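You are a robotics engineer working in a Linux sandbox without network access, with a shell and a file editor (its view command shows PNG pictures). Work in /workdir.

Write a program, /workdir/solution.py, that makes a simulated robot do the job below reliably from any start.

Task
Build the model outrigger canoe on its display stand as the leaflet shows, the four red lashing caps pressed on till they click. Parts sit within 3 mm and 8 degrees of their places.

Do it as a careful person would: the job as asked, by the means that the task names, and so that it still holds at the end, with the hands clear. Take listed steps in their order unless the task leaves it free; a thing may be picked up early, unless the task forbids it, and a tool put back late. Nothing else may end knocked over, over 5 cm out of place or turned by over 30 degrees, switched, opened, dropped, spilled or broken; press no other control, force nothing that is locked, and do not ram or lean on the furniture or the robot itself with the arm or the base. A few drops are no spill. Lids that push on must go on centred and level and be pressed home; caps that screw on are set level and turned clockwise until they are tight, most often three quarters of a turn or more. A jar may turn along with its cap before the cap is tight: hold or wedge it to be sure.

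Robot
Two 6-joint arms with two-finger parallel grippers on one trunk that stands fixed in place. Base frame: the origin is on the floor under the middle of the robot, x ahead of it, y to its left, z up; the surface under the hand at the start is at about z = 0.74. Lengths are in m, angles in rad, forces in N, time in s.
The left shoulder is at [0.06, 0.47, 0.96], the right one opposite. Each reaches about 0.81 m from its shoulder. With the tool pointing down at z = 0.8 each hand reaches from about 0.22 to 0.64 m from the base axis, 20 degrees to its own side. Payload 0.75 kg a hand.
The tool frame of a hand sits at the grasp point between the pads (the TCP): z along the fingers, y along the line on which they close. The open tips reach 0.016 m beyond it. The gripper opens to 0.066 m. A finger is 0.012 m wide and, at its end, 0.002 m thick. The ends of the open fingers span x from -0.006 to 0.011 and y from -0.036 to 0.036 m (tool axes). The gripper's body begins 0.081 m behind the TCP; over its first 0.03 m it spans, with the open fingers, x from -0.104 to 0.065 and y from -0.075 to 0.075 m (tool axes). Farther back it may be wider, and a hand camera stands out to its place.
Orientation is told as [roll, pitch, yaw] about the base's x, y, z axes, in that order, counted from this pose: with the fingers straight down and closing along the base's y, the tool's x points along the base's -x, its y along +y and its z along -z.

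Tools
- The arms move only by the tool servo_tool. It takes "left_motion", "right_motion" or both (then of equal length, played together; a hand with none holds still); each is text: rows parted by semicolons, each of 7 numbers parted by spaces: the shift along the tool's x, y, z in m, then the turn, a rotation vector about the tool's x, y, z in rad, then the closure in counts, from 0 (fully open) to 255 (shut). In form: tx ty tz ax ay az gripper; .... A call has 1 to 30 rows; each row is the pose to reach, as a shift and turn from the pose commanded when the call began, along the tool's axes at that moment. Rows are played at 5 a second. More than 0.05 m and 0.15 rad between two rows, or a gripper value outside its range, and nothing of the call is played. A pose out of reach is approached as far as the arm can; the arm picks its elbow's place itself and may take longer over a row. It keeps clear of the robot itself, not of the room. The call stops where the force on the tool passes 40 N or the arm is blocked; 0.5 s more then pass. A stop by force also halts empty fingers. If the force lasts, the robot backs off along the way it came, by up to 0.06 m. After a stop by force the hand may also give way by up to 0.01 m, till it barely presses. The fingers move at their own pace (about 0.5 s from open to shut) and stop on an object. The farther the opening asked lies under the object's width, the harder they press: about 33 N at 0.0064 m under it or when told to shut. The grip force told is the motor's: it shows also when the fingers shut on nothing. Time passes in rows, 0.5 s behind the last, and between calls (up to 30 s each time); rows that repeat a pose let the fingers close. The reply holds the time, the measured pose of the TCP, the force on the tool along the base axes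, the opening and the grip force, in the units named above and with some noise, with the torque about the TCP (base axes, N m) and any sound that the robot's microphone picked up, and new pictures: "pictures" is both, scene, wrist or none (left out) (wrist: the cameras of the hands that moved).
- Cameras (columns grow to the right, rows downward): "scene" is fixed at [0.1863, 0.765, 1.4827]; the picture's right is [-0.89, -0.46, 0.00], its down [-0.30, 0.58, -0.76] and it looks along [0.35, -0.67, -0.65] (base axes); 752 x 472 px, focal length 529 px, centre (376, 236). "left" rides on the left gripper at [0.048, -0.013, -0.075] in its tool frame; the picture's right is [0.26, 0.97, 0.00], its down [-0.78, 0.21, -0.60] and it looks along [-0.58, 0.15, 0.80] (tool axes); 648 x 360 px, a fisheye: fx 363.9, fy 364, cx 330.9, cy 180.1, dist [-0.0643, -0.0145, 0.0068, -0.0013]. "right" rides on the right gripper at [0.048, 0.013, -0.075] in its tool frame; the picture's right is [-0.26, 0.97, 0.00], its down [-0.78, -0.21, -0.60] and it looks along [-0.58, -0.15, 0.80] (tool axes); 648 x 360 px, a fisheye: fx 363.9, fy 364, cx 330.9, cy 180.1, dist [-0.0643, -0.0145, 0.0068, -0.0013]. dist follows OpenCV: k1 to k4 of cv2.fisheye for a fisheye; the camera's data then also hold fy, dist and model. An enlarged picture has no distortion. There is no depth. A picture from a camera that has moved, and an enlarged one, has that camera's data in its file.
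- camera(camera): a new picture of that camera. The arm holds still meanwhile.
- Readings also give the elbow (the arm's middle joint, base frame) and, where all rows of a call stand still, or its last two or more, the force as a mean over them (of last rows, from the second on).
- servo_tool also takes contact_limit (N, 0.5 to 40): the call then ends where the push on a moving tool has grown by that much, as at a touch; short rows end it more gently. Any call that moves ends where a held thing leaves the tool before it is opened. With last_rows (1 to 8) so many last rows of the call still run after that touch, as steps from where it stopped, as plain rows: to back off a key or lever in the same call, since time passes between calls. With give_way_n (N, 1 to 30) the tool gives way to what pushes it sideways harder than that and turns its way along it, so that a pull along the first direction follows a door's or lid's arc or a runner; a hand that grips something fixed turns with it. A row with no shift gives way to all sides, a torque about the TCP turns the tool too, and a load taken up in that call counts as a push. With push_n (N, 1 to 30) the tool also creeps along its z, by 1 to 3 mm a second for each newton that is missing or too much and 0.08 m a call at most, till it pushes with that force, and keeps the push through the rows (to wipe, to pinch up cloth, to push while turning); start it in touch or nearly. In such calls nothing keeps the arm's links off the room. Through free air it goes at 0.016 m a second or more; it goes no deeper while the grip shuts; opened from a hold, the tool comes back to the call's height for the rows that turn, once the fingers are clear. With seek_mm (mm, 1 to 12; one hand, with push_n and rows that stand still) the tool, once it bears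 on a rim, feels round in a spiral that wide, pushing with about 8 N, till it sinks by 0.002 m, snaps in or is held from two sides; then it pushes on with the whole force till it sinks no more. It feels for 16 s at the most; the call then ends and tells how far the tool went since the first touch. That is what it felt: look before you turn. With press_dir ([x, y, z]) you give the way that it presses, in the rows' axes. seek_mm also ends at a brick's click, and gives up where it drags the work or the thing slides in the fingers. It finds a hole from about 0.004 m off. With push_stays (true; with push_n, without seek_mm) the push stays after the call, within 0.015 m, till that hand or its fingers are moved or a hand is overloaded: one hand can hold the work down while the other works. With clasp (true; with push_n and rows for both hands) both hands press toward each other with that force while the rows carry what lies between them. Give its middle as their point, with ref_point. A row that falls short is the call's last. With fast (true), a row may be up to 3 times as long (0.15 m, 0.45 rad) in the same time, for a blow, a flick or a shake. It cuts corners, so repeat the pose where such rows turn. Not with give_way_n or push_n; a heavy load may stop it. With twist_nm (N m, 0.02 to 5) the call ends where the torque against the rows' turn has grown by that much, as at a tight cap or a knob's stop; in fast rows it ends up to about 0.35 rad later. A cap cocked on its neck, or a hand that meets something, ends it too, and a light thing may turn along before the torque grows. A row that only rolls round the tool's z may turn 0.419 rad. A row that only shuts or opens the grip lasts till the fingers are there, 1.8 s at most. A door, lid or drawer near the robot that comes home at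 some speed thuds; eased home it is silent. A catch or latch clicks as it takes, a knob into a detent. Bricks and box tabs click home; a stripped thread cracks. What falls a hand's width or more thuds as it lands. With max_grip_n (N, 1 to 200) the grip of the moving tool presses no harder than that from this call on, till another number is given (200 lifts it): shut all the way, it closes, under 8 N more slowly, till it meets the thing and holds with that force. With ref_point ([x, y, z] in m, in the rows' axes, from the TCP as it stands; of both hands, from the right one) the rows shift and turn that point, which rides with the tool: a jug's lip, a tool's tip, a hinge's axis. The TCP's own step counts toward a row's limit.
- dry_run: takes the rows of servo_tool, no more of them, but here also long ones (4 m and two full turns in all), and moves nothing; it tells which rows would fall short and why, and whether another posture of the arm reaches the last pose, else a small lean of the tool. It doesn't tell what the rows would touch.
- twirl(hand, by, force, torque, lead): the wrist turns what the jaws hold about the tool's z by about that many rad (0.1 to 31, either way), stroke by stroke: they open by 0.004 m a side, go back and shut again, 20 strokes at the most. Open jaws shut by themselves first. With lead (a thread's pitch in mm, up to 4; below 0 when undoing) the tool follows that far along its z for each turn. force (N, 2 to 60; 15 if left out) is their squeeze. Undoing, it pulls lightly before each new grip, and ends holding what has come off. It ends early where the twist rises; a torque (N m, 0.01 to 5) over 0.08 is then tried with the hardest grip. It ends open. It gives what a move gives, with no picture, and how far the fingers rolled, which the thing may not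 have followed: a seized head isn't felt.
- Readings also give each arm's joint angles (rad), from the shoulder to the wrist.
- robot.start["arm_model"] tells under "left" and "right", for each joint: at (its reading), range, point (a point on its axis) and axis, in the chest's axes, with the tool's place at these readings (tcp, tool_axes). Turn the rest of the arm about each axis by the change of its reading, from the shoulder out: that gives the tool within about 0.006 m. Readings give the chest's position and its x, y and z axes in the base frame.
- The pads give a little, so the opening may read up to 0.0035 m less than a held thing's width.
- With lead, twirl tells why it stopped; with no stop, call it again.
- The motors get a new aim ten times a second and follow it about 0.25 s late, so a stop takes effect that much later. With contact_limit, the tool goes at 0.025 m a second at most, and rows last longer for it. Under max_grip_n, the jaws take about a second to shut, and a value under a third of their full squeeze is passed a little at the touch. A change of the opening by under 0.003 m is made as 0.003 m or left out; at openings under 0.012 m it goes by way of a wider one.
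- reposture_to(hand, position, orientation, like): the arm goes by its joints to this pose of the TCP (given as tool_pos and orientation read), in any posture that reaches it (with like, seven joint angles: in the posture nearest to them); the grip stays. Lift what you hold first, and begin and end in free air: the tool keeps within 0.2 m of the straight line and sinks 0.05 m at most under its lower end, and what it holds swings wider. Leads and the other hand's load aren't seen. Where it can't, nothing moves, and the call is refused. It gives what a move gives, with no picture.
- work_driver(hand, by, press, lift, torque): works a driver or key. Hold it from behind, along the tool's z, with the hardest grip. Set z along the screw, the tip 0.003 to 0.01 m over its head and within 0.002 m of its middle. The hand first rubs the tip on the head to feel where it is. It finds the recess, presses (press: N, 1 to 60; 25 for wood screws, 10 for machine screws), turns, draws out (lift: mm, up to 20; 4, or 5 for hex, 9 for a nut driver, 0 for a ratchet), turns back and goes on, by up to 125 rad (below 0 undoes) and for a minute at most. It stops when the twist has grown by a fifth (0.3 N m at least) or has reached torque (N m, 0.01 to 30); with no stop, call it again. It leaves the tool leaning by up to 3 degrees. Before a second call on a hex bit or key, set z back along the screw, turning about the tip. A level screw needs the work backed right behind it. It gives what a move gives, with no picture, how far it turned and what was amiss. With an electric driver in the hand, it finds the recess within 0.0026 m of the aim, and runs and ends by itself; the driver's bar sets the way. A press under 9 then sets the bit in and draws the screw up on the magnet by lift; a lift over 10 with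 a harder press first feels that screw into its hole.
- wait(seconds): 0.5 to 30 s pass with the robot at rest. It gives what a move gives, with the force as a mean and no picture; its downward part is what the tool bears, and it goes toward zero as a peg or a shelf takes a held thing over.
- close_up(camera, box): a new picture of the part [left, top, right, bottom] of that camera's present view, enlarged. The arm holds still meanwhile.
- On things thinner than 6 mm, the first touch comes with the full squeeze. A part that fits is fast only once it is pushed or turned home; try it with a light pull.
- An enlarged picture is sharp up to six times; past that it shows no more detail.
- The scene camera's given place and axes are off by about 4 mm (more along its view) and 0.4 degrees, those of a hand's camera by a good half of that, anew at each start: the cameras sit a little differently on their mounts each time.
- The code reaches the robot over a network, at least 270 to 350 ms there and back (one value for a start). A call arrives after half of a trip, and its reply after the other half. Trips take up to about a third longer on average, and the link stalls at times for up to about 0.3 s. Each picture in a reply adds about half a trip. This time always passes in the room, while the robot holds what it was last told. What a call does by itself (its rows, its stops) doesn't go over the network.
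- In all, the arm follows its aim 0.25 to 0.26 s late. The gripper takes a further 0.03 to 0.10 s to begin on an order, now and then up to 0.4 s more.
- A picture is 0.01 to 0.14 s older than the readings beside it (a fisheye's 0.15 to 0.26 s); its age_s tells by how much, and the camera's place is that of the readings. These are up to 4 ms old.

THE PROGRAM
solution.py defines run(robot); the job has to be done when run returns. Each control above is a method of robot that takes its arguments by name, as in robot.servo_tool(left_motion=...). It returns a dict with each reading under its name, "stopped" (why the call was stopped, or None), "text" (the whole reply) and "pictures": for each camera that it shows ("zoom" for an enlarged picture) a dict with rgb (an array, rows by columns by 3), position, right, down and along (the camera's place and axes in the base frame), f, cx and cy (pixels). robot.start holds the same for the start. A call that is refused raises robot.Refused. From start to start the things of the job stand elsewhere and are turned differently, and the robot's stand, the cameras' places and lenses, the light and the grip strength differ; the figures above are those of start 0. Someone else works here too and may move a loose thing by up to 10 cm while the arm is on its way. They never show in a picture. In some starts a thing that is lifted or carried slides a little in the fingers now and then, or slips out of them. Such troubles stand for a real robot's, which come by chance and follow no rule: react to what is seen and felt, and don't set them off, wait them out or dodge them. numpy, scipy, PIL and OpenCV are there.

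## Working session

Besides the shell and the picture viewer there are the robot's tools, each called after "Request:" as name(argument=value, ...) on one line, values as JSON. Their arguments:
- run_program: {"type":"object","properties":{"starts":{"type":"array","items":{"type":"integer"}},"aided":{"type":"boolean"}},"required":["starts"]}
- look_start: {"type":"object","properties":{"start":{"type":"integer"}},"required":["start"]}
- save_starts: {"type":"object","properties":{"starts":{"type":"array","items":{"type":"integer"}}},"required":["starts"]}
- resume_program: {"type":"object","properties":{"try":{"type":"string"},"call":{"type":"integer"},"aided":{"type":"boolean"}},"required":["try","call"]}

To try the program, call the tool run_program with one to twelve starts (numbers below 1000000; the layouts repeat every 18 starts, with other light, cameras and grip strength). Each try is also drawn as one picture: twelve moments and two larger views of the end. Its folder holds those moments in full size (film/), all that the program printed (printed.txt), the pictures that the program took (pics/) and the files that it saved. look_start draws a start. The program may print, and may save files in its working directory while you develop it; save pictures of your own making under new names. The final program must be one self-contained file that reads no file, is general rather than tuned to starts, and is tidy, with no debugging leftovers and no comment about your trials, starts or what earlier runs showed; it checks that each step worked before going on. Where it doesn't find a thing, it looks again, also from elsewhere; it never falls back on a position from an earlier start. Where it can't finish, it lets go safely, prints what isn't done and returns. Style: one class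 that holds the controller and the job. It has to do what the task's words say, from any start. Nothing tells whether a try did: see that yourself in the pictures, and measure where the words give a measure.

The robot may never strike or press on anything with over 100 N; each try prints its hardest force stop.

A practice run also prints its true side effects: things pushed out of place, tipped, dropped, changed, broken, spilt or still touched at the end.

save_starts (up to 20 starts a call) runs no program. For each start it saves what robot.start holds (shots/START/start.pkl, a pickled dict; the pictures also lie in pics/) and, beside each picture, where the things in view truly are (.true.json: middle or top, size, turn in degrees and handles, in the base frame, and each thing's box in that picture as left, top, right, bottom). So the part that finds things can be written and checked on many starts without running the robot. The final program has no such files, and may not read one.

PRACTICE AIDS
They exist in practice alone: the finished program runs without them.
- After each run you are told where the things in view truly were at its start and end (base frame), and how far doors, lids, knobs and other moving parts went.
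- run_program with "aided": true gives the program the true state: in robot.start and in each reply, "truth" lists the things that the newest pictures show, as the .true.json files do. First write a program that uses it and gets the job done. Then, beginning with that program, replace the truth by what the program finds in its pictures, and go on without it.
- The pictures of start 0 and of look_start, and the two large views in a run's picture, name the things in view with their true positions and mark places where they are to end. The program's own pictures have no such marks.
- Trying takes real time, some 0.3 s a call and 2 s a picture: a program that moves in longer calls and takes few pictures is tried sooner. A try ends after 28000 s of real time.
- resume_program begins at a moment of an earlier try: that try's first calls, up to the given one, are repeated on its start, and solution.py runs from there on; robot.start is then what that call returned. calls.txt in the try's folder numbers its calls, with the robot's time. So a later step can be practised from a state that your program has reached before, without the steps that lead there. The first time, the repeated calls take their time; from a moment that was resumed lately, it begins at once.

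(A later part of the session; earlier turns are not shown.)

```bash
cd /workdir; cat src/fit.py
```

```text
from seek import *

SUBSETS = [list(joints) for count in range(6) for joints in itertools.combinations((0, 2, 3, 4, 5), count)]
# While the shoulder goes down, the elbow is aimed a little the same way, so that their friction does not add up to a force stop.
ELBOW_ALONG = np.eye(6)[2] * 0.5e-3
# A push of this many newtons or more is given as a short shove, since the robot stops it if it lasts.
FIRM = 28
TIP = PAD + Z * 0.005


class Fit(Seek):
    # -------------------------------------------------------------- fitting a part

    def rel(self, step):
        d = untwist(inverse(self.goal(step)) @ self.pose(step.thing))
        return np.r_[d[:3] * 1e3, np.degrees(d[3:])].round(1)

    def misses(self, step):
        """How far each of a part's joints is from being home."""
        return apply(inverse(self.goal(step)) @ self.pose(step.thing), step.points) - step.points

    def height(self, step):
        return self.misses(step)[:, 2].max()

    def above(self, step, height):
        """The tool's pose that has the held part this high over its place."""
        return self.goal(step) @ frame(p=Z * height) @ inverse(step.thing.T)

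    def watch(self, step, hand, across=()):
        """Brings the other hand's camera to see the joints from another side; gives the way it then looks."""
        other, T = OTHER[hand], self.above(step, 0)
        skin = step.thing.form.skin[cKDTree(step.points).query(step.thing.form.skin)[0] < 0.014]
        points = np.concatenate([*[apply(shifted(self.goal(step), Z * (step.depth + z)), step.points) for z in (0, 0.003, 0.006, 0.01)],
                                 apply(self.pose(step.thing), thinned(skin, 8 * len(step.points)))])
        busy = np.concatenate([self.arm_cloud(hand, self.solve(hand, shifted(T, Z * z)), 0.03, self.load(hand)) for z in (0, 0.05)])
        own = unit(points.mean(0) - (T @ self.arms[hand].camera.T)[:3, 3])
        self.peer(other, points, (0.2, 0.36), busy=busy, across=[own, *across], without=[step.thing])
        return unit(points.mean(0) - self.pose(self.arms[other].camera)[:3, 3])

    def inspect(self, step, hand):
        """Fits a part and those that hold it to both hands' pictures; gives the scores, a row for each picture."""
        things = [step.thing, *{id(host): host.thing for host in step.hosts}.values()]
        fingers = self.fingers(self.arms[hand]) if self.arms[hand].load else []
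        points = np.concatenate([apply(self.pose(step.thing), step.points), apply(shifted(self.goal(step), Z * step.depth), step.points)])
        scores = np.array([self.look(self.arms[side].camera, things + fingers, points, 0.035)[:len(things)] for side in (hand, OTHER[hand])])
        self.note("  insp", *scores.round(2), "rel", self.rel(step))
        return scores

    def make_sure(self, step, hand):
        """Inspects a part, and looks for it around its last pose if the pictures don't bear that out."""
        scores = self.inspect(step, hand)
        if (scores[:, 0] < FAIR).any() and self.regain(step.thing, [arm.camera for arm in self.arms.values()]):
            scores = self.inspect(step, hand)
        return scores

    def stir(self, step, shift, turn):
        """Allows for the stand and the parts that hold this one having been nudged."""
        self.loosen(self.the("stand"), [0.7 * shift, 0.7 * shift, 0], [0, 0, 0.7 * turn])
        for host in step.hosts:
            self.loosen(host.thing, np.array([0.7, 0.7, 0.3]) * shift, np.array([0.3, 0.3, 0.7]) * turn)

    def hover_turn(self, step, hand):
        """Chooses which way round a symmetric part goes in."""
        thing, points, width = step.thing, self.cloud(), self.arms[hand].grasp.width
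        turns = KINDS[thing.kind].turns
        tools = self.goal(step) @ turns @ inverse(thing.T)
        costs = self.awkwardness(hand, tools, width, step.depth + 0.02) + [min(9, self.tightness(hand, T, width, points)) for T in tools]
        if costs.min() >= 9 and self.clearance(hand, self.solve(hand, tools[costs.argmin()]), points, width + 4 * MM) < 0 or np.isinf(costs.min()):
            self.set_aside(hand)
            raise Setback("the %s can't go in as it is held" % thing.kind)
        self.rename(thing, inverse(turns[costs.argmin()]))

    def present(self, step, hand):
        """Brings the held part over its place, with both cameras on it."""
        rays = []
        for _ in range(4):
            self.hover_turn(step, hand)
            self.carry(hand, shifted(self.goal(step), Z * (step.depth + 0.02)))
            rays.append(0.6 * self.watch(step, hand, rays))
            self.loosen_grip(hand)
            self.stir(step, 0.4, 0.002)
            scores = self.make_sure(step, hand)
            if (scores[:, 1:] < POOR).all():
                self.stir(step, 5, 0.03)
                scores = self.make_sure(step, hand)
            if (scores[:, 1:] < POOR).all():
                self.lose(self.the("stand"), "the stand is not where it was")
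            if scores[1, 0] > FAIR and not (scores < POOR).any() and angle(self.tool(hand), self.above(step, 0)) < 0.15:
                return
        if not (scores[:, 0] > FAIR).any():
            self.set_aside(hand)
            raise Setback("the %s can't be made out in the hand" % step.kind)

    def to_go(self, hand, T, point):
        """The twist (at a point of the tool, base axes) that takes the tool to T, and its change per joint."""
        W = self.tool(hand)
        miss = np.r_[apply(T, point) - apply(W, point), untwist(T @ inverse(W))[3:]]
        return miss, adjoint(shifted(W, -apply(W, point))) @ jacobian(hand, self.joints(hand))

    def trim(self, hand, T, point, tilt, spin):
        """Turns as few joints as will do, till a dip by the shoulder alone would take a point of the tool to where it is at T."""
        weights = 1 / np.array([0.5 * MM, 0.5 * MM, 1, tilt, tilt, spin])
        for _ in range(7):
            miss, J = self.to_go(hand, T, point)
            dip = J[:, 1] / J[2, 1]
            miss, J = (miss - dip * miss[2]) * weights, (J - np.outer(dip, J[2])) * weights[:, None]
            ways = np.zeros((len(SUBSETS), 6))
            for way, joints in zip(ways[1:], SUBSETS[1:]):
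                way[joints] = np.linalg.lstsq(J[:, joints], miss, rcond=None)[0]
            costs = ((miss - ways @ J.T) ** 2).sum(1) + 0.35 * (ways != 0) @ ((J * JITTER) ** 2).sum(0) + ((ways / 0.06) ** 2).sum(1)
            if norm(miss) < 1.1 or costs.argmin() == 0:
                break
            self.inch(hand, ways[costs.argmin()])
            if self.to_go(hand, T, point)[0][2] > -1.7 * MM:
                self.slide(hand, shifted(T, Z * 0.0055), 0.05)
        self.note("  trimmed", _, miss.round(1), round(self.to_go(hand, T, point)[0][2] * -1e3, 1))

    def dip(self, hand, T, point):
        arm, q, (miss, J) = self.arms[hand], self.joints(hand), self.to_go(hand, T, point)
        way = np.eye(6)[1] * miss[2] / J[2, 1]
        self.send(hand, [tool_at(hand, q + way - self.lag(arm, q, np.sign(way) + ELBOW_ALONG))])

    def wiggle(self, step, hand, height, radius):
        T, centre = self.above(step, height), apply(self.pose(step.thing), step.points.mean(0))
        sway = 8 * radius * (len(step.points) > 1)
        path = [frame(rotation(Z * sway * math.sin(2.3 * a)), centre + radius * np.array([math.cos(a), math.sin(a), 0])) @ shifted(T, -centre)
                for a in np.arange(9) * np.pi / 4]
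        self.play(hand, [self.solve(hand, W) for W in (*path, T)], 0.05, learn=False)

    def lower(self, step, hand, radii):
        """Lowers the held part into its joints, circling with these radii where it sticks; tells whether it got home."""
        aim = step.depth - 3.5 * MM
        self.dip(hand, self.above(step, aim), apply(step.thing.T, step.points.mean(0)))
        while True:
            height = self.height(step)
            self.note("  down", round(aim * 1e3, 1), self.rel(step), self.reading[hand + "_contact_force"])
            if height < 1.1 * MM:
                return True
            if height - aim > 2.8 * MM:
                for radius in radii if height > step.depth - 3 * MM else (1, 1.8, 2.6):
                    self.wiggle(step, hand, height - 3 * MM, radius * MM)
                    self.note("  wiggle", radius, self.rel(step), self.reading[hand + "_contact_force"])
                    if self.height(step) < max(height - 1.7 * MM, 1.1 * MM):
                        break
                else:
                    return self.height(step) < 2 * MM
                aim = self.height(step)
            if aim < -2.9 * MM:
                return height < 2 * MM
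            aim = max(aim - 4 * MM, -3 * MM)
            self.slide(hand, self.above(step, aim), 0.03, learn=False)

    def insert(self, step, hand):
        """Fits the held part, lifting it and aiming anew as long as it doesn't go in."""
        lever = norm(self.arms[hand].grasp.point - step.points.mean(0))
        spin = 0.5 * MM / max(norm(step.points[0] - step.points[-1]) / 2, 0.02)
        for attempt in range(4):
            for height in (0.009, 0.0045):
                self.slide(hand, self.above(step, step.depth + height), 0.05)
            if (self.make_sure(step, hand)[:, 0] < POOR).any():
                break
            self.trim(hand, self.above(step, step.depth - 0.5 * MM), apply(step.thing.T, step.points.mean(0)), 0.015, spin)
            home = self.lower(step, hand, () if lever > 0.035 and attempt < 2 else (1, 1.8, 2.6)[:attempt + 1])
            self.loosen_grip(hand)
            self.stir(step, 0.4, 0.002)
            scores = self.make_sure(step, hand)
            if self.height(step) > 1.6 * MM and (home or self.height(step) < step.depth - 3 * MM):
                home = self.lower(step, hand, ())
            if home or self.height(step) < 1.6 * MM:
                return
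            self.slide(hand, shifted(self.tool(hand), Z * (step.depth + 0.014 - self.height(step))), 0.05, learn=False)
            self.loosen_grip(hand)
            self.stir(step, 0.6, 0.003)
            self.make_sure(step, hand)
        self.slide(hand, shifted(self.tool(hand), Z * 0.02))
        raise Setback("the %s did not go in" % step.kind)

    def in_place(self, step):
        goal, W = self.goal(step), self.pose(step.thing)
        turns = KINDS[step.kind].turns
        turned = min(angle(goal @ turn, W) for turn in turns) if len(turns) <= 2 else math.acos(min(1, goal[:3, 2] @ W[:3, 2]))
        return norm(self.misses(step), axis=1).max() < 2.4 * MM and turned < 0.11

    def let_go(self, step, hand):
        """Leaves the part in its place, and checks that it stays there."""
        self.release(hand, self.the("stand"))
        self.check(step, hand)

    def check(self, step, hand):
        self.stir(step, 0.4, 0.002)
        if not (self.make_sure(step, hand)[:, 0] > FAIR).any():
            self.lose(step.thing, "the %s has left its place" % step.kind, fallen=True)

    def reconsider(self, step):
        """Takes a close look with both hands at a part that has been left in its place."""
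        points, rays = np.array([self.middle(step.thing), *apply(self.pose(step.thing), step.points)]), []
        for hand in sorted(HANDS, key=lambda hand: norm(SHOULDER[hand] - points[0])):
            self.peer(hand, points, (0.18, 0.34), across=rays, without=[step.thing])
            rays.append(unit(points[0] - self.pose(self.arms[hand].camera)[:3, 3]))
        self.loosen(step.thing, 1.5, 0.03)
        self.check(step, hand)

    def face(self, thing, views):
        """Finds which way the tiki looks, from up to so many sides."""
        yaws, scores, rays = np.radians(np.arange(0, 360, 3)), 0, []
        drawn = ~thing.form.edges[:, 3].any(1)
        marks = Record(**{**vars(thing.form), "edges": thing.form.edges[drawn], "sharp": thing.form.sharp[drawn]})
        for i in range(views):
            middle = self.middle(thing)
            hand = HANDS[int(middle[1] < 0) ^ (i % 2 and abs(middle[1]) < 0.2)]
            self.retire(OTHER[hand])
            if not self.peer(hand, middle + np.outer([-0.01, 0.015], Z), (0.13, 0.26), across=[0.8 * Z], unlike=rays, without=[thing]):
                continue
            camera = self.arms[hand].camera
            rays.append(unit((middle - self.pose(camera)[:3, 3]) * [1, 1, 0]))
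            view = self.photograph(camera, apply(self.pose(thing), thing.form.corners))
            self.match(view, [thing])
            T, covers = inverse(self.pose(camera)) @ self.pose(thing), [cover[1:] for cover in self.covers(view) if cover[0] is not thing]
            lines = [outline(view, marks, T @ placed(yaw=yaw), covers, 400) for yaw in yaws]
            gain = view.f * MM / T[2, 3]
            scores = scores + np.array([(closeness(view, line.pixels, line.normals, 1.5 + 0.4 * gain) - 0.35).sum() * 4 / gain for line in lines])
            self.note("  face", hand, rays[-1], round(scores.max()), scores.argmax() * 3, round(np.roll(scores, -scores.argmax())[8:-8].max()))
            if scores.max() > 20 + max(0, np.roll(scores, -scores.argmax())[8:-8].max()):
                self.rename(thing, placed(yaw=yaws[scores.argmax()]))
                self.loosen(thing, 0.2, [0.003, 0.003, 0.04])
                self.match(view, [thing])
                return True
        return False

    def poke_poses(self, hand, point, points):
        """Poses in which the shut fingertips rest on a point from above, the best first, each with its cost."""
        turns = self.random.uniform([-np.pi, -0.8, -0.5], [np.pi, 0.8, 0.5], (400, 3)) * np.c_[np.ones(400), self.random.random((400, 2)) ** 2]
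        tools = np.array([frame(rotation(Z * yaw) @ rotation([roll, lean, 0]) @ DOWN, point) for yaw, lean, roll in turns])
        tools = np.array([T @ frame(p=np.array([-3.5 + np.clip(T[2, 0] * 15, -3, 3), 0, -16]) * MM) for T in tools])
        costs = self.awkwardness(hand, tools, 0)
        for i in np.argsort(costs)[:np.isfinite(costs).sum()]:
            if self.clearance(hand, self.solve(hand, shifted(tools[i], Z * 0.012)), points, 0) > 8 * MM:
                yield costs[i], tools[i]

    def pressing_poses(self, caps):
        """A pose for each hand on its cap, such that the two keep clear of each other."""
        tops = {hand: apply(self.pose(cap), Z * 0.016) for hand, cap in caps.items()}
        points, pairs = self.cloud(), []
        for cost, T in itertools.islice(self.poke_poses("left", tops["left"], points), 25):
            busy = np.concatenate([self.arm_cloud("left", self.solve("left", shifted(T, Z * z)), 0.03) for z in (-0.01, 0.03)])
            for more, W in itertools.islice(self.poke_poses("right", tops["right"], points), 25):
                if self.clearance("right", self.solve("right", W), busy, 0.02) > 0.025:
                    pairs.append((cost + more, {"left": T, "right": W}))
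                    break
            if len(pairs) > 5:
                break
        if not pairs:
            raise Setback("no room to press the caps")
        return min(pairs, key=lambda pair: pair[0])[1]

    def lean_on(self, hand, q, force):
        """Pushes straight down near the posture q, by aiming each joint beyond it as its share of the force demands."""
        arm, shoulder = self.arms[hand], np.eye(6)[1]
        q = np.where(shoulder, self.joints(hand), q)
        push = -force * self.frames(hand, q)[-1][2, :3]
        aim = q + jacobian(hand, q + arm.offset).T @ np.r_[push, np.cross(TIP, push)] / STIFFNESS - self.lag(arm, q, shoulder + ELBOW_ALONG)
        self.send(hand, [between(self.aim(hand), tool_at(hand, aim), share) for share in ((0.5, 1, 1) if force < FIRM else (1, 1, 1))])

    def press(self, steps, clicks):
        """Presses the two caps on the hull or on the float till so many clicks have been heard in all.

        While one hand presses, the other bears on its cap just enough to keep the boat from tipping.
        """
        steps = dict(zip(HANDS, sorted(steps, key=lambda step: -self.middle(step.thing)[1])))
        poses = self.pressing_poses({hand: step.thing for hand, step in steps.items()})
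        self.make_room("left", [poses["left"], shifted(poses["left"], Z * 0.03)])
        for hand, step in steps.items():
            arm, T = self.arms[hand], inverse(self.pose(step.thing)) @ poses[hand]
            self.travel(hand, shifted(poses[hand], Z * 0.025), 0)
            for height in (0.01, 0.005):
                self.stir(step, 0.5, 0.002)
                self.note(self.look(arm.camera, [step.thing, step.hosts[0].thing, *self.fingers(arm)], self.middle(step.thing), 0.04))
                poses[hand] = self.pose(step.thing) @ T
                self.slide(hand, shifted(poses[hand], Z * height), 0.05)
        for hand in HANDS:
            self.trim(hand, poses[hand], TIP, 0.04, 0.1)
        for hand in HANDS:
            self.dip(hand, poses[hand], TIP)
        touch = {hand: self.joints(hand) for hand in HANDS}

        def bear(hand, force):
            self.lean_on(hand, touch[hand], force)
            miss = self.to_go(hand, poses[hand], TIP)[0][:3]
            self.note("  press", hand, force, (miss * -1e3).round(1), self.reading[hand + "_contact_force"])
            if norm(miss) > 7 * MM:
                raise Setback("the %s hand slid off its cap" % hand)

        try:
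            for hand in (*HANDS, HANDS[0]):
                heard = self.clicks
                for force in range(6, 40, 3):
                    if self.clicks >= min(heard + 1, clicks) or norm(self.reading[hand + "_contact_force"]) > 35:
                        break
                    if force % 9 == 6:
                        bear(OTHER[hand], 3 + 0.3 * force)
                    bear(hand, force)
                self.lean_on(hand, touch[hand], 7)
        finally:
            for force, hand in itertools.product((3, -3), HANDS):
                self.lean_on(hand, touch[hand], force)
            for hand in HANDS:
                self.slide(hand, shifted(poses[hand], Z * 0.03))
        if self.clicks < clicks:
            raise Setback("a cap has not clicked")
```

```bash
cd /workdir; cat src/job.py; cat dev/exp6.py dev/devkit.py dev/mock.py dev/t20.py dev/t22.py
```

```text
from fit import *


class Job(Fit):
    # -------------------------------------------------------------- bringing the stand within reach

    @staticmethod
    def stand_gaps(poses, points, with_hull):
        """For each pose of the stand, the gap between the points and its board, and the hull's place on it if asked."""
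        points = points[np.unique((points[:, :2] / 0.006).round(), axis=0, return_index=True)[1], :2]
        local = (points - poses[:, None, :2, 3]) @ poses[:, :2, :2]
        gaps = (np.abs(local) - TOPS["stand"][:2]).max(2)
        if with_hull:
            gaps = np.minimum(gaps, (np.abs(local - [0, 0.0556]) - [0.205, 0.022]).max(2))
        return gaps.min(1, initial=1)

    def work_cost(self, poses, points):
        """How badly the stand would suit the work: it should lie across, near the front, between the arms and with room around it."""
        x, y = poses[:, :2, 3].T
        return (np.maximum(x - self.front, 4 * (self.front - x)) / 0.06 + (y / 0.09) ** 2 + np.arcsin(np.abs(poses[:, 0, 0]).clip(0, 1)) / 0.3
                + np.clip(1 - self.stand_gaps(poses, points, True) / 0.035, 0, 1.3))

    def best_drag(self, hands, without=()):
        """The best way for one of the hands to drag the stand, were these things gone."""
        stand = self.the("stand")
        W, grasps, solid = self.pose(stand), KINDS["stand"].grasps, self.cloud([stand, *without])
        riders = np.concatenate([solid, *[apply(self.pose(thing), thing.form.skin) for thing in self.things if thing.parent is stand]])
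        across = (np.pi - heading(W)) % np.pi - np.pi / 2
        moves = itertools.product(np.linspace(0, self.front - W[0, 3], 13), (0, 0.02, -0.02, 0.05, -0.05, 0.08, -0.08, 0.12, -0.12, -0.16),
                                  across * np.array([1, 0.7, 0.35, 0]))
        paths = np.array([[frame(rotation(Z * turn * share) @ W[:3, :3], W[:3, 3] + np.array([x, y, 0]) * share) for share in np.linspace(0, 1, 9)]
                          for x, y, turn in moves])
        points = solid[norm(solid[:, :2] - W[:2, 3] + [0.1, 0], axis=1) < 0.45]
        gaps = np.array([self.stand_gaps(paths[:, i], points, self.the("hull").parent is stand) for i in range(9)]).T
        costs = self.work_cost(paths[:, -1], points) + np.maximum(0, 0.5 - gaps[:, 2:].min(1) / 0.04)
        starts = {hand: self.stances("stand", W, hand, riders, 0.01)[0] for hand in hands}
        for i in np.argsort(costs):
            if (gaps[i] >= np.minimum(gaps[i, 0] - MM + 0.002 * np.arange(9), 0.007)).all():
                tools = paths[i, 2::3, None] @ np.array([grasp.T for grasp in grasps])
                options = [(cost, hand, j) for hand in hands for j, cost in enumerate(starts[hand] + self.awkwardness(hand, tools, WIDEST, 0.01).max(0))]
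                for cost, hand, j in sorted(options)[:3]:
                    if np.isfinite(cost + sum(self.tightness(hand, T, grasps[j].width, solid) for T in tools[:, j])):
                        return Record(cost=costs[i], path=paths[i], hand=hand, grasp=grasps[j], effort=cost)
        return Record(cost=np.inf, path=W[None], effort=0)

    def drag(self, path, hand, grasp):
        stand = self.the("stand")
        self.make_room(hand, path[::4] @ grasp.T)
        self.pick(stand, hand, grasp)
        self.play(hand, [self.solve(hand, shifted(W, Z * (self.pose(stand)[2, 3] - W[2, 3])) @ inverse(stand.T)) for W in path[1:]], 0.06, learn=False)
        pivot = frame(p=apply(self.tool(hand), PAD))
        self.release(hand, None)
        self.lay(stand, 3, 0.08, pivot)
        riders = [thing for thing in self.things if thing.parent is stand]
        for thing in riders:
            self.loosen(thing, 0.5, 0.005)
        self.peer(hand, apply(self.pose(stand), np.array([[0.06, 0, 0.04], [-0.06, 0, 0.04]])), (0.26, 0.36), across=[0.5 * X, 0.5 * Y])
        if not self.look(self.arms[hand].camera, [stand, *riders[:2]])[0] > FAIR:
            self.lose(stand, "the stand is not where it was dragged")

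    def clear_way(self, without=()):
        """Parks the small parts that keep the stand from a good place."""
        for _ in range(4):
            loose = [thing for thing in self.loose() if thing.kind not in ("hull", "float") and self.pose(thing)[2, 3] < TABLE + 0.015
                     and self.ground(self.pose(thing)[:3, 3]) == TABLE]
            best, hands = self.best_drag(HANDS, [*without, *loose]), self.free_hands()
            self.note("clear %.2f %.2f" % (self.best_drag(hands, without).cost, best.cost))
            if not best.cost + 0.7 < self.best_drag(hands, without).cost:
                return
            clouds = [apply(self.pose(thing), thing.form.skin) for thing in loose]
            gaps = [min(self.stand_gaps(best.path, points, False).min(), self.stand_gaps(best.path[-1:], points, True)[0] - 0.012) for points in clouds]
            blocks = [thing for i in np.argsort(gaps) for thing in [loose[i]] if gaps[i] < 0.008 and np.isfinite(self.access(thing)[0])]
            if not blocks:
                return
            self.park(blocks[0], np.concatenate([apply(W, self.the("stand").form.skin[::4] * [1.55, 1.2, 1]) for W in best.path]))

    def bring_stand(self, good_enough=lambda: False):
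        """Drags the stand toward the robot, as far as there is room or till it is good enough."""
        stand = self.the("stand")
        for _ in range(4):
            if good_enough():
                return
            now, best = self.work_cost(self.pose(stand)[None], self.cloud([stand]))[0], self.best_drag(self.free_hands())
            self.note("drag %.2f -> %.2f" % (now, best.cost))
            if best.cost > now - 0.45:
                return
            self.drag(best.path, best.hand, best.grasp)

    def hold_up(self, step):
        """Takes the float or the hull out of the stand's way, with the hand that is not needed for dragging."""
        stand, thing, finish = self.the("stand"), step.thing, {}
        for hand in HANDS:
            best = self.best_drag([OTHER[hand]], [thing])
            here, stand.T = stand.T, best.path[-1]
            finish[hand] = np.minimum(self.finishing(step, thing)[hand], 3 + self.leverage(step)) + 2 * min(best.cost, 20) + 0.3 * best.effort
            stand.T = here
        self.retire(self.fetch(thing, finish, 0))

    def make_way(self, step):
        """Brings the cradles for the float or the hull within easy reach."""
        def cost():
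            return min(costs.min() for costs in self.finishing(step, step.thing).values())

        if step.kind == "float":
            self.bring_stand(lambda: cost() < 1.5)
            if cost() > 2.2 and step.thing.parent is None:
                self.hold_up(step)
                self.bring_stand(lambda: cost() < 1)
        else:
            if step.thing.parent is None:
                self.clear_way([step.thing])
                self.hold_up(step)
            self.bring_stand()

    # -------------------------------------------------------------- the job

    def choose(self, step):
        """Takes the loose part of the step's kind that is easiest to get at."""
        loose = [thing for thing in self.things if thing.kind == step.kind and thing.step is None]
        if not any(thing.found for thing in loose):
            self.find_again(loose[0])
        step.thing = min((thing for thing in loose if thing.found), key=lambda thing: self.access(thing)[0])
        step.thing.step = step

    def install(self, step):
        if step.thing is None:
            self.choose(step)
        thing = step.thing
        for hand in set(HANDS) - set(self.free_hands(thing)):
            self.set_aside(hand)
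        if step.kind in ("float", "hull") and thing.parent is not self.the("stand"):
            self.make_way(step)
        if step.kind == "tiki" and thing.parent is None:
            self.face(thing, 3)
        if thing.parent is self.the("stand"):
            self.reconsider(step)
        if thing.parent is not self.the("stand") or not self.in_place(step):
            hand = self.fetch(thing, self.finishing(step, thing))
            self.present(step, hand)
            self.insert(step, hand)
            self.let_go(step, hand)
        if step.kind == "tiki":
            self.face(thing, 6)
        if not self.in_place(step):
            raise Setback("the %s does not sit right" % step.kind)
        step.done = True

    def recover(self):
        """After a setback: finds out what the hands still hold, and looks for what has been lost."""
        for hand, arm in self.arms.items():
            thing = arm.load
            if thing and self.opening(hand) < max(arm.held_at - 0.012, min(0.6 * MM, arm.held_at / 2)):
                arm.load = None
                self.forget(thing, fallen=True)
                self.slide(hand, shifted(self.tool(hand), Z * 0.03))
            elif thing is self.the("stand"):
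                self.release(hand, None)
                self.forget(thing)
        for thing in self.things:
            if not thing.found and (thing.step or thing.kind == "stand"):
                self.find_again(thing)

    def persist(self, action, *arguments, tries=7):
        """Does something, recovering from its setbacks."""
        for attempt in range(tries):
            try:
                if attempt:
                    self.recover()
                return action(*arguments)
            except Setback as setback:
                self.note("SETBACK", setback)
                last = setback
        raise last

    def review(self):
        """Looks the canoe over from several sides, and reopens the steps whose parts are not as they should be."""
        stand, steps, rays = self.the("stand"), self.steps[1:], []
        doubted = list(steps)
        for hand in 3 * HANDS:
            if not doubted:
                break
            self.retire(OTHER[hand])
            points = np.array([self.middle(step.thing) for step in doubted])
            size = norm(points - points.mean(0), axis=1).max()
            if self.peer(hand, points, (0.18 + 0.6 * size, 0.28 + 0.6 * size), across=rays):
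                camera = self.arms[hand].camera
                rays.append(0.7 * unit(points.mean(0) - self.pose(camera)[:3, 3]))
                self.loosen(stand, [1, 1, 0.1], [0.001, 0.001, 0.004])
                self.look(camera, [stand, self.the("hull"), self.the("float")])
                for step in [step for step in doubted if unit(apply(inverse(self.pose(camera)), self.middle(step.thing))) @ unit([0, -0.15, 1]) > 0.8]:
                    self.loosen(step.thing, 0.4, 0.4 * MM / step.thing.form.radius)
                    score = self.look(camera, [step.thing, step.hosts[0].thing])[0]
                    self.note("review", step.kind, round(score, 2), self.rel(step))
                    if score > FAIR and self.in_place(step):
                        doubted = [other for other in doubted if other is not step]
        for step in doubted:
            step.done = False

    def build(self):
        self.persist(self.survey)
        self.steps[0].thing, self.steps[0].done = self.the("stand"), True
        self.snap("step0")
        self.carry_on()

    def carry_on(self):
        stand = self.the("stand")
        for _ in range(3):
            for i, step in enumerate(self.steps):
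                if not step.done:
                    self.note("-----", i, step.kind)
                    self.persist(self.install, step)
                    if step.kind == "hull" and self.work_cost(self.pose(stand)[None], self.cloud([stand]))[0] > 0.5:
                        self.persist(self.clear_way)
                        self.persist(self.bring_stand)
                    caps = [other for other in self.steps if other.kind == "cap" and other.done]
                    if step.kind == "cap" and len(caps) % 2 == 0 and self.clicks < len(caps):
                        self.persist(self.press, caps[-2:], len(caps), tries=4)
                    self.snap("step%d" % i)
            self.persist(self.review)
            if all(step.done for step in self.steps):
                return

    def finish(self):
        """Puts down what the hands still hold, takes them clear and tells what is left to do."""
        for hand, arm in self.arms.items():
            for action in (self.set_aside, self.set_aside, self.retire, self.retire):
                if arm.load or action == self.retire:
                    try:
                        action(hand)
                    except Setback as setback:
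                        print(setback)
        undone = [step.kind for step in self.steps if not step.done] + ["cap not heard to click"] * max(0, 4 - self.clicks)
        print("Not done: " + ", ".join(undone) if undone else "The canoe is built.")
from devkit import *
from job import *
import traceback
class Exp(Dev,Job):
    def note(b,*a): b.say(*a)
    def overview(b,hand):
        v=super().overview(hand); cv2.imwrite('o/w%04d.jpg'%b.robot.n,bright(v.rgb)[...,::-1],[1,88]); return v
    def survey(b):
        super().survey(); pickle.dump([(t.kind,b.pose(t),t.found) for t in b.things],open('layout.pkl','wb')); b.say('MISSING',[t.kind for t in b.things if not t.found])
def run(robot):
    if robot.start['t']<1: b=Exp(Tap(robot)); b.begin(); go=b.build
    else: b=resume(Exp,robot,*open('/workdir/dev/resume.txt').read().split()); go=b.carry_on
    try: go()
    except Exception as e: b.say(traceback.format_exc()); print('FAILED',repr(e))
    try: b.finish()
    except Exception as e: b.say(traceback.format_exc())
"""development wrappers: logging, overlays, snapshots"""
from draw import *
import os,copy
class Dev:
    tag=''; keep=False
    def begin(s): s.views=[]; s.t0=time.time(); os.makedirs('o',exist_ok=True)
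    def say(s,*a): print('[%d %.0fs]'%(s.robot.n,s.reading['t']),*a,file=open('log.txt','a'))
    def align(s,view,things,*a,**k):
        sc=super().align(view,things,*a,**k); n=s.robot.n
        im=draw(bright(view.rgb),s.outlines(view,things,700)); cv2.putText(im,'%d %s %s'%(n,view.camera.name,' '.join('%s%.2f'%((t.kind or 'f')[:3],x) for t,x in zip(things,sc))),(5,im.shape[0]-8),0,0.7,(255,255,0),2)
        cv2.imwrite('o/%04d.jpg'%n,im[...,::-1],[1,88])
        if s.keep:
            arm=view.camera.parent
            pickle.dump(dict(pic=s.robot.last['pictures']['zoom'],Tc=s.pose(view.camera),cam=view.camera.name,mount=view.camera.T,w={h:s.opening(h) for h in HANDS},tools={h:s.tool(h) for h in HANDS},q={h:s.joints(h) for h in HANDS},
                things=[(t.kind,s.pose(t),getattr(t.parent,'hand',None)) for t in s.things if t.found],tag=s.tag),open('o/%04d.pkl'%n,'wb'))
        return sc
    def send(s,hand,aims,**k):
        q0=s.joints(hand); a0=joints_for(hand,s.arms[hand].aim)
        try: super().send(hand,aims,**k)
        finally: pickle.dump(dict(n=s.robot.n,hand=hand,q0=q0,a0=a0,aims=[joints_for(hand,a) for a in aims[-3:]],count=len(aims),q=s.joints(hand),F=s.reading[hand+'_contact_force'],T=s.reading[hand+'_ft_torque']),open('moves.pkl','ab'))
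    def snap(s,name):
        d={k:v for k,v in vars(s).items() if k not in('robot','views')}; d['reading']={k:v for k,v in s.reading.items() if k!='pictures'}
        forms={id(v.form):k for k,v in KINDS.items()}
        class P(pickle.Pickler):
            def persistent_id(p,o): return forms.get(id(o))
        P(open('snap_%s_%d.pkl'%(name,s.robot.n),'wb')).dump(d)
    def unsnap(s,path):
        class U(pickle.Unpickler):
            def persistent_load(p,k): return KINDS[k].form
        vars(s).update(U(open(path,'rb')).load()); s.robot.n=int(path.split('_')[-1][:-4]); s.begin()
def sheet(run,ids,cols=4,size=480,out='/workdir/v/a.png'):
    import glob
    d=glob.glob('/workdir/runs/%s*'%run)[0]; fs=sorted(glob.glob(d+'/o/*.jpg'))
    fs=[f for f in fs if (ids[0]<=int(f[-8:-4])<=ids[1] if isinstance(ids,tuple) else int(f[-8:-4]) in ids)]
    tile([cv2.imread(f)[...,::-1] for f in fs],cols,size,out,['']*len(fs))
def resume(cls,robot,run,name):
    import glob
    b=cls.__new__(cls); b.robot=Tap(robot); b.unsnap(glob.glob('/workdir/runs/%s*/snap_%s_*.pkl'%(run,name))[-1]); return b
if __name__=='__main__': sheet(sys.argv[1],eval(sys.argv[2]),*map(int,sys.argv[3:]))
from aid import *
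from PIL import Image
class Mock:
    """kinematics only"""
    class Refused(Exception): pass
    def __init__(s,k):
        s.start=pickle.load(open(f'/workdir/shots/{k%18}/start.pkl','rb')); s.r={k:v for k,v in s.start.items() if k!='pictures'}; s.r['stopped']=None
        s.aim={h:frame(DOWN,s.start[h+'_tool_pos']) for h in HANDS}
    def set(s,h,T):
        s.aim[h]=T; s.r[h+'_tool_pos']=T[:3,3].tolist(); s.r[h+'_orientation']=Rotation.from_matrix(T[:3,:3]@DOWN).as_euler('xyz').tolist(); return dict(s.r)
    def reposture_to(s,hand,position,orientation): return s.set(hand,frame(Rotation.from_euler('xyz',orientation).as_matrix()@DOWN,position))
    def servo_tool(s,**kw):
        for h in HANDS:
            if h+'_motion' in kw:
                rows=np.array([[float(x) for x in r.split()] for r in kw[h+'_motion'].split(';')]); assert len(rows)<=30; P=[np.eye(4)]+[twist(r[:6]) for r in rows]
                for a,b in zip(P,P[1:]): assert norm((a-b)[:3,3])<=0.05 and angle(a,b)<=0.15
                s.r[h+'_grip_width']=float(np.interp(rows[-1,6],CLOSURES[1][::-1],CLOSURES[0][::-1])); s.r['t']+=0.2*len(rows)+0.8; s.set(h,s.aim[h]@P[-1])
        return dict(s.r)
    def close_up(s,camera,box):
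        assert 0<=box[0]<box[2]<=648 and 0<=box[1]<box[3]<=360,box
        return dict(pictures=dict(zoom=dict(rgb=np.zeros((648,648,3),np.uint8),f=500,cx=324,cy=324)))
"""offline: the whole job with perfect sight and no physics"""
import os; os.chdir('/tmp')
from mock import *
from top import *
from job import *
import traceback
STOP=os.environ.get('STOP')
class Dry(Job):
    verbose=False
    def note(b,*a):
        if not isinstance(a[0],str): return
        if b.verbose: print(*a)
        elif a[0] in('SETBACK','park','ROUTE') or str(a[0]).startswith('plan') and a[-1]: b.out.append(' '.join(map(str,a if not str(a[0]).startswith('plan') else (b.now,a[0][5:],a[-1]))))
        if a[0]=='-----': b.now=a[2]
    def snap(b,n): b.last=[(t.kind,b.pose(t)) for t in b.things if t.found] if n in('step2','step0') else b.last
    def look(b,camera,things,*a,**k): return np.full(len(things),0.8)
    def face(b,*a): return True
    def present(b,step,hand):
        if step.kind==STOP: raise KeyboardInterrupt
        super().present(step,hand)
    def search(b,*a,**k): pass
    def lean_on(b,h,q,f): b.clicks+=f==12
    def grip(b,hand,o,**k):
        super().grip(hand,o,**k)
    def pick(b,th,hand,g,a=0): b.robot.width[hand]=g.width; a and b.out.append("askew %s %.1f"%(th.kind,a)); super().pick(th,hand,g,a)
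    def open_and_leave(b,hand): b.robot.width[hand]=0; super().open_and_leave(hand)
    def lag(b,arm,q,way): return 0*q
    def survey(b):
        L=found(b.k); b.searched=np.zeros(len(CELLS))
        for t in b.things:
            n=t.kind; i=next((i for i,(m,W) in enumerate(L) if m==n),None)
            if i is not None: b.put(t,None,L.pop(i)[1])
        b.table=(b.cloud()[:,0].min(),0.68,-0.55,0.55); b.front=max(b.table[0]+0.06,0.385)
        for t in b.things:
            if not t.found and t.kind in('cap','seat'):
                s,c=b.free_spots(t,b.cloud()); ok=(s[:,1,3]<-0.22)&(s[:,2,2]>0.99); b.put(t,None,s[ok][0])
        for h in HANDS: b.anchor(h,b.solve(h,frame(DOWN,REST*[1,SIDE[h],1])))
class M(Mock):
    def servo_tool(s,**kw):
        r=super().servo_tool(**kw)
        for h in HANDS: r[h+'_grip_width']=s.r[h+'_grip_width']=max(s.r[h+'_grip_width'],s.width[h])
        return r
ims=[]
for k in map(int,sys.argv[1].split(',')):
    m=M(k); m.width=dict.fromkeys(HANDS,0); b=Dry(m); b.k=k%18; b.random=np.random.default_rng(k//18); b.out=[]; b.verbose=len(sys.argv)>2; t0=time.time()
    try: b.build()
    except (Setback,KeyboardInterrupt) as e: pass
    except Exception: traceback.print_exc()
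    W=b.pose(b.the('stand')); print(k,'%.0fs'%(time.time()-t0),'sim %.0f'%m.r['t'],(W[:2,3]*1e3).round(),round(np.degrees(heading(W))),'undone',sum(not s.done for s in b.steps),'|'.join(dict.fromkeys(b.out)).replace('handover','H').replace('relay','R'),flush=True); pickle.dump((b.last,[(t.kind,b.pose(t)) for t in b.things if t.found]),open('/tmp/dry%d.pkl'%k,'wb'))
from bench import *
for k in range(18):
    s=pickle.load(open('/workdir/shots/%d/start.pkl'%k,'rb')); b=Job(types.SimpleNamespace(start=s)); P=s['pictures']['scene']
    P=dict(P); P['rgb']=cv2.resize(np.array(P['rgb']),None,fx=1.5,fy=1.5,interpolation=cv2.INTER_CUBIC); P['f']*=1.5; P['cx']*=1.5; P['cy']*=1.5
    v=make_view(P); v.camera=Record(parent=None,T=camera_frame(P)); b.expose(v)
    ys=np.linspace(-0.5,0.5,100); xs=np.arange(0.15,0.43,0.002); sl=np.linspace(-0.03,0.03,13)
    pts=np.stack(np.broadcast_arrays(xs[:,None,None]+sl[:,None]*ys,ys,TABLE),-1); px=project(v,apply(v.back,pts.reshape(-1,3))).reshape(*pts.shape[:3],2)
    nrm=np.gradient(px,axis=2)[...,::-1]*[-1,1]; x,y=np.moveaxis(np.clip(px+.5,0,v.size-1).astype(int),-1,0); fr=v.free[y,x]
    c=closeness(v,px,nrm,2.5); sc=((c*fr).sum(-1)/(fr.sum(-1)+10)); m=sc.max(1)
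    peaks=[(round(xs[i],3),round(m[i],2)) for i in range(len(xs)) if m[i]==m[max(0,i-4):i+5].max() and m[i]>0.3]
    print(k,[t['centre'][0]-0.31 for t in truth(k) if 'beige' in t['name']][:1],[(float(a),float(c)) for a,c in peaks[-5:]])
```

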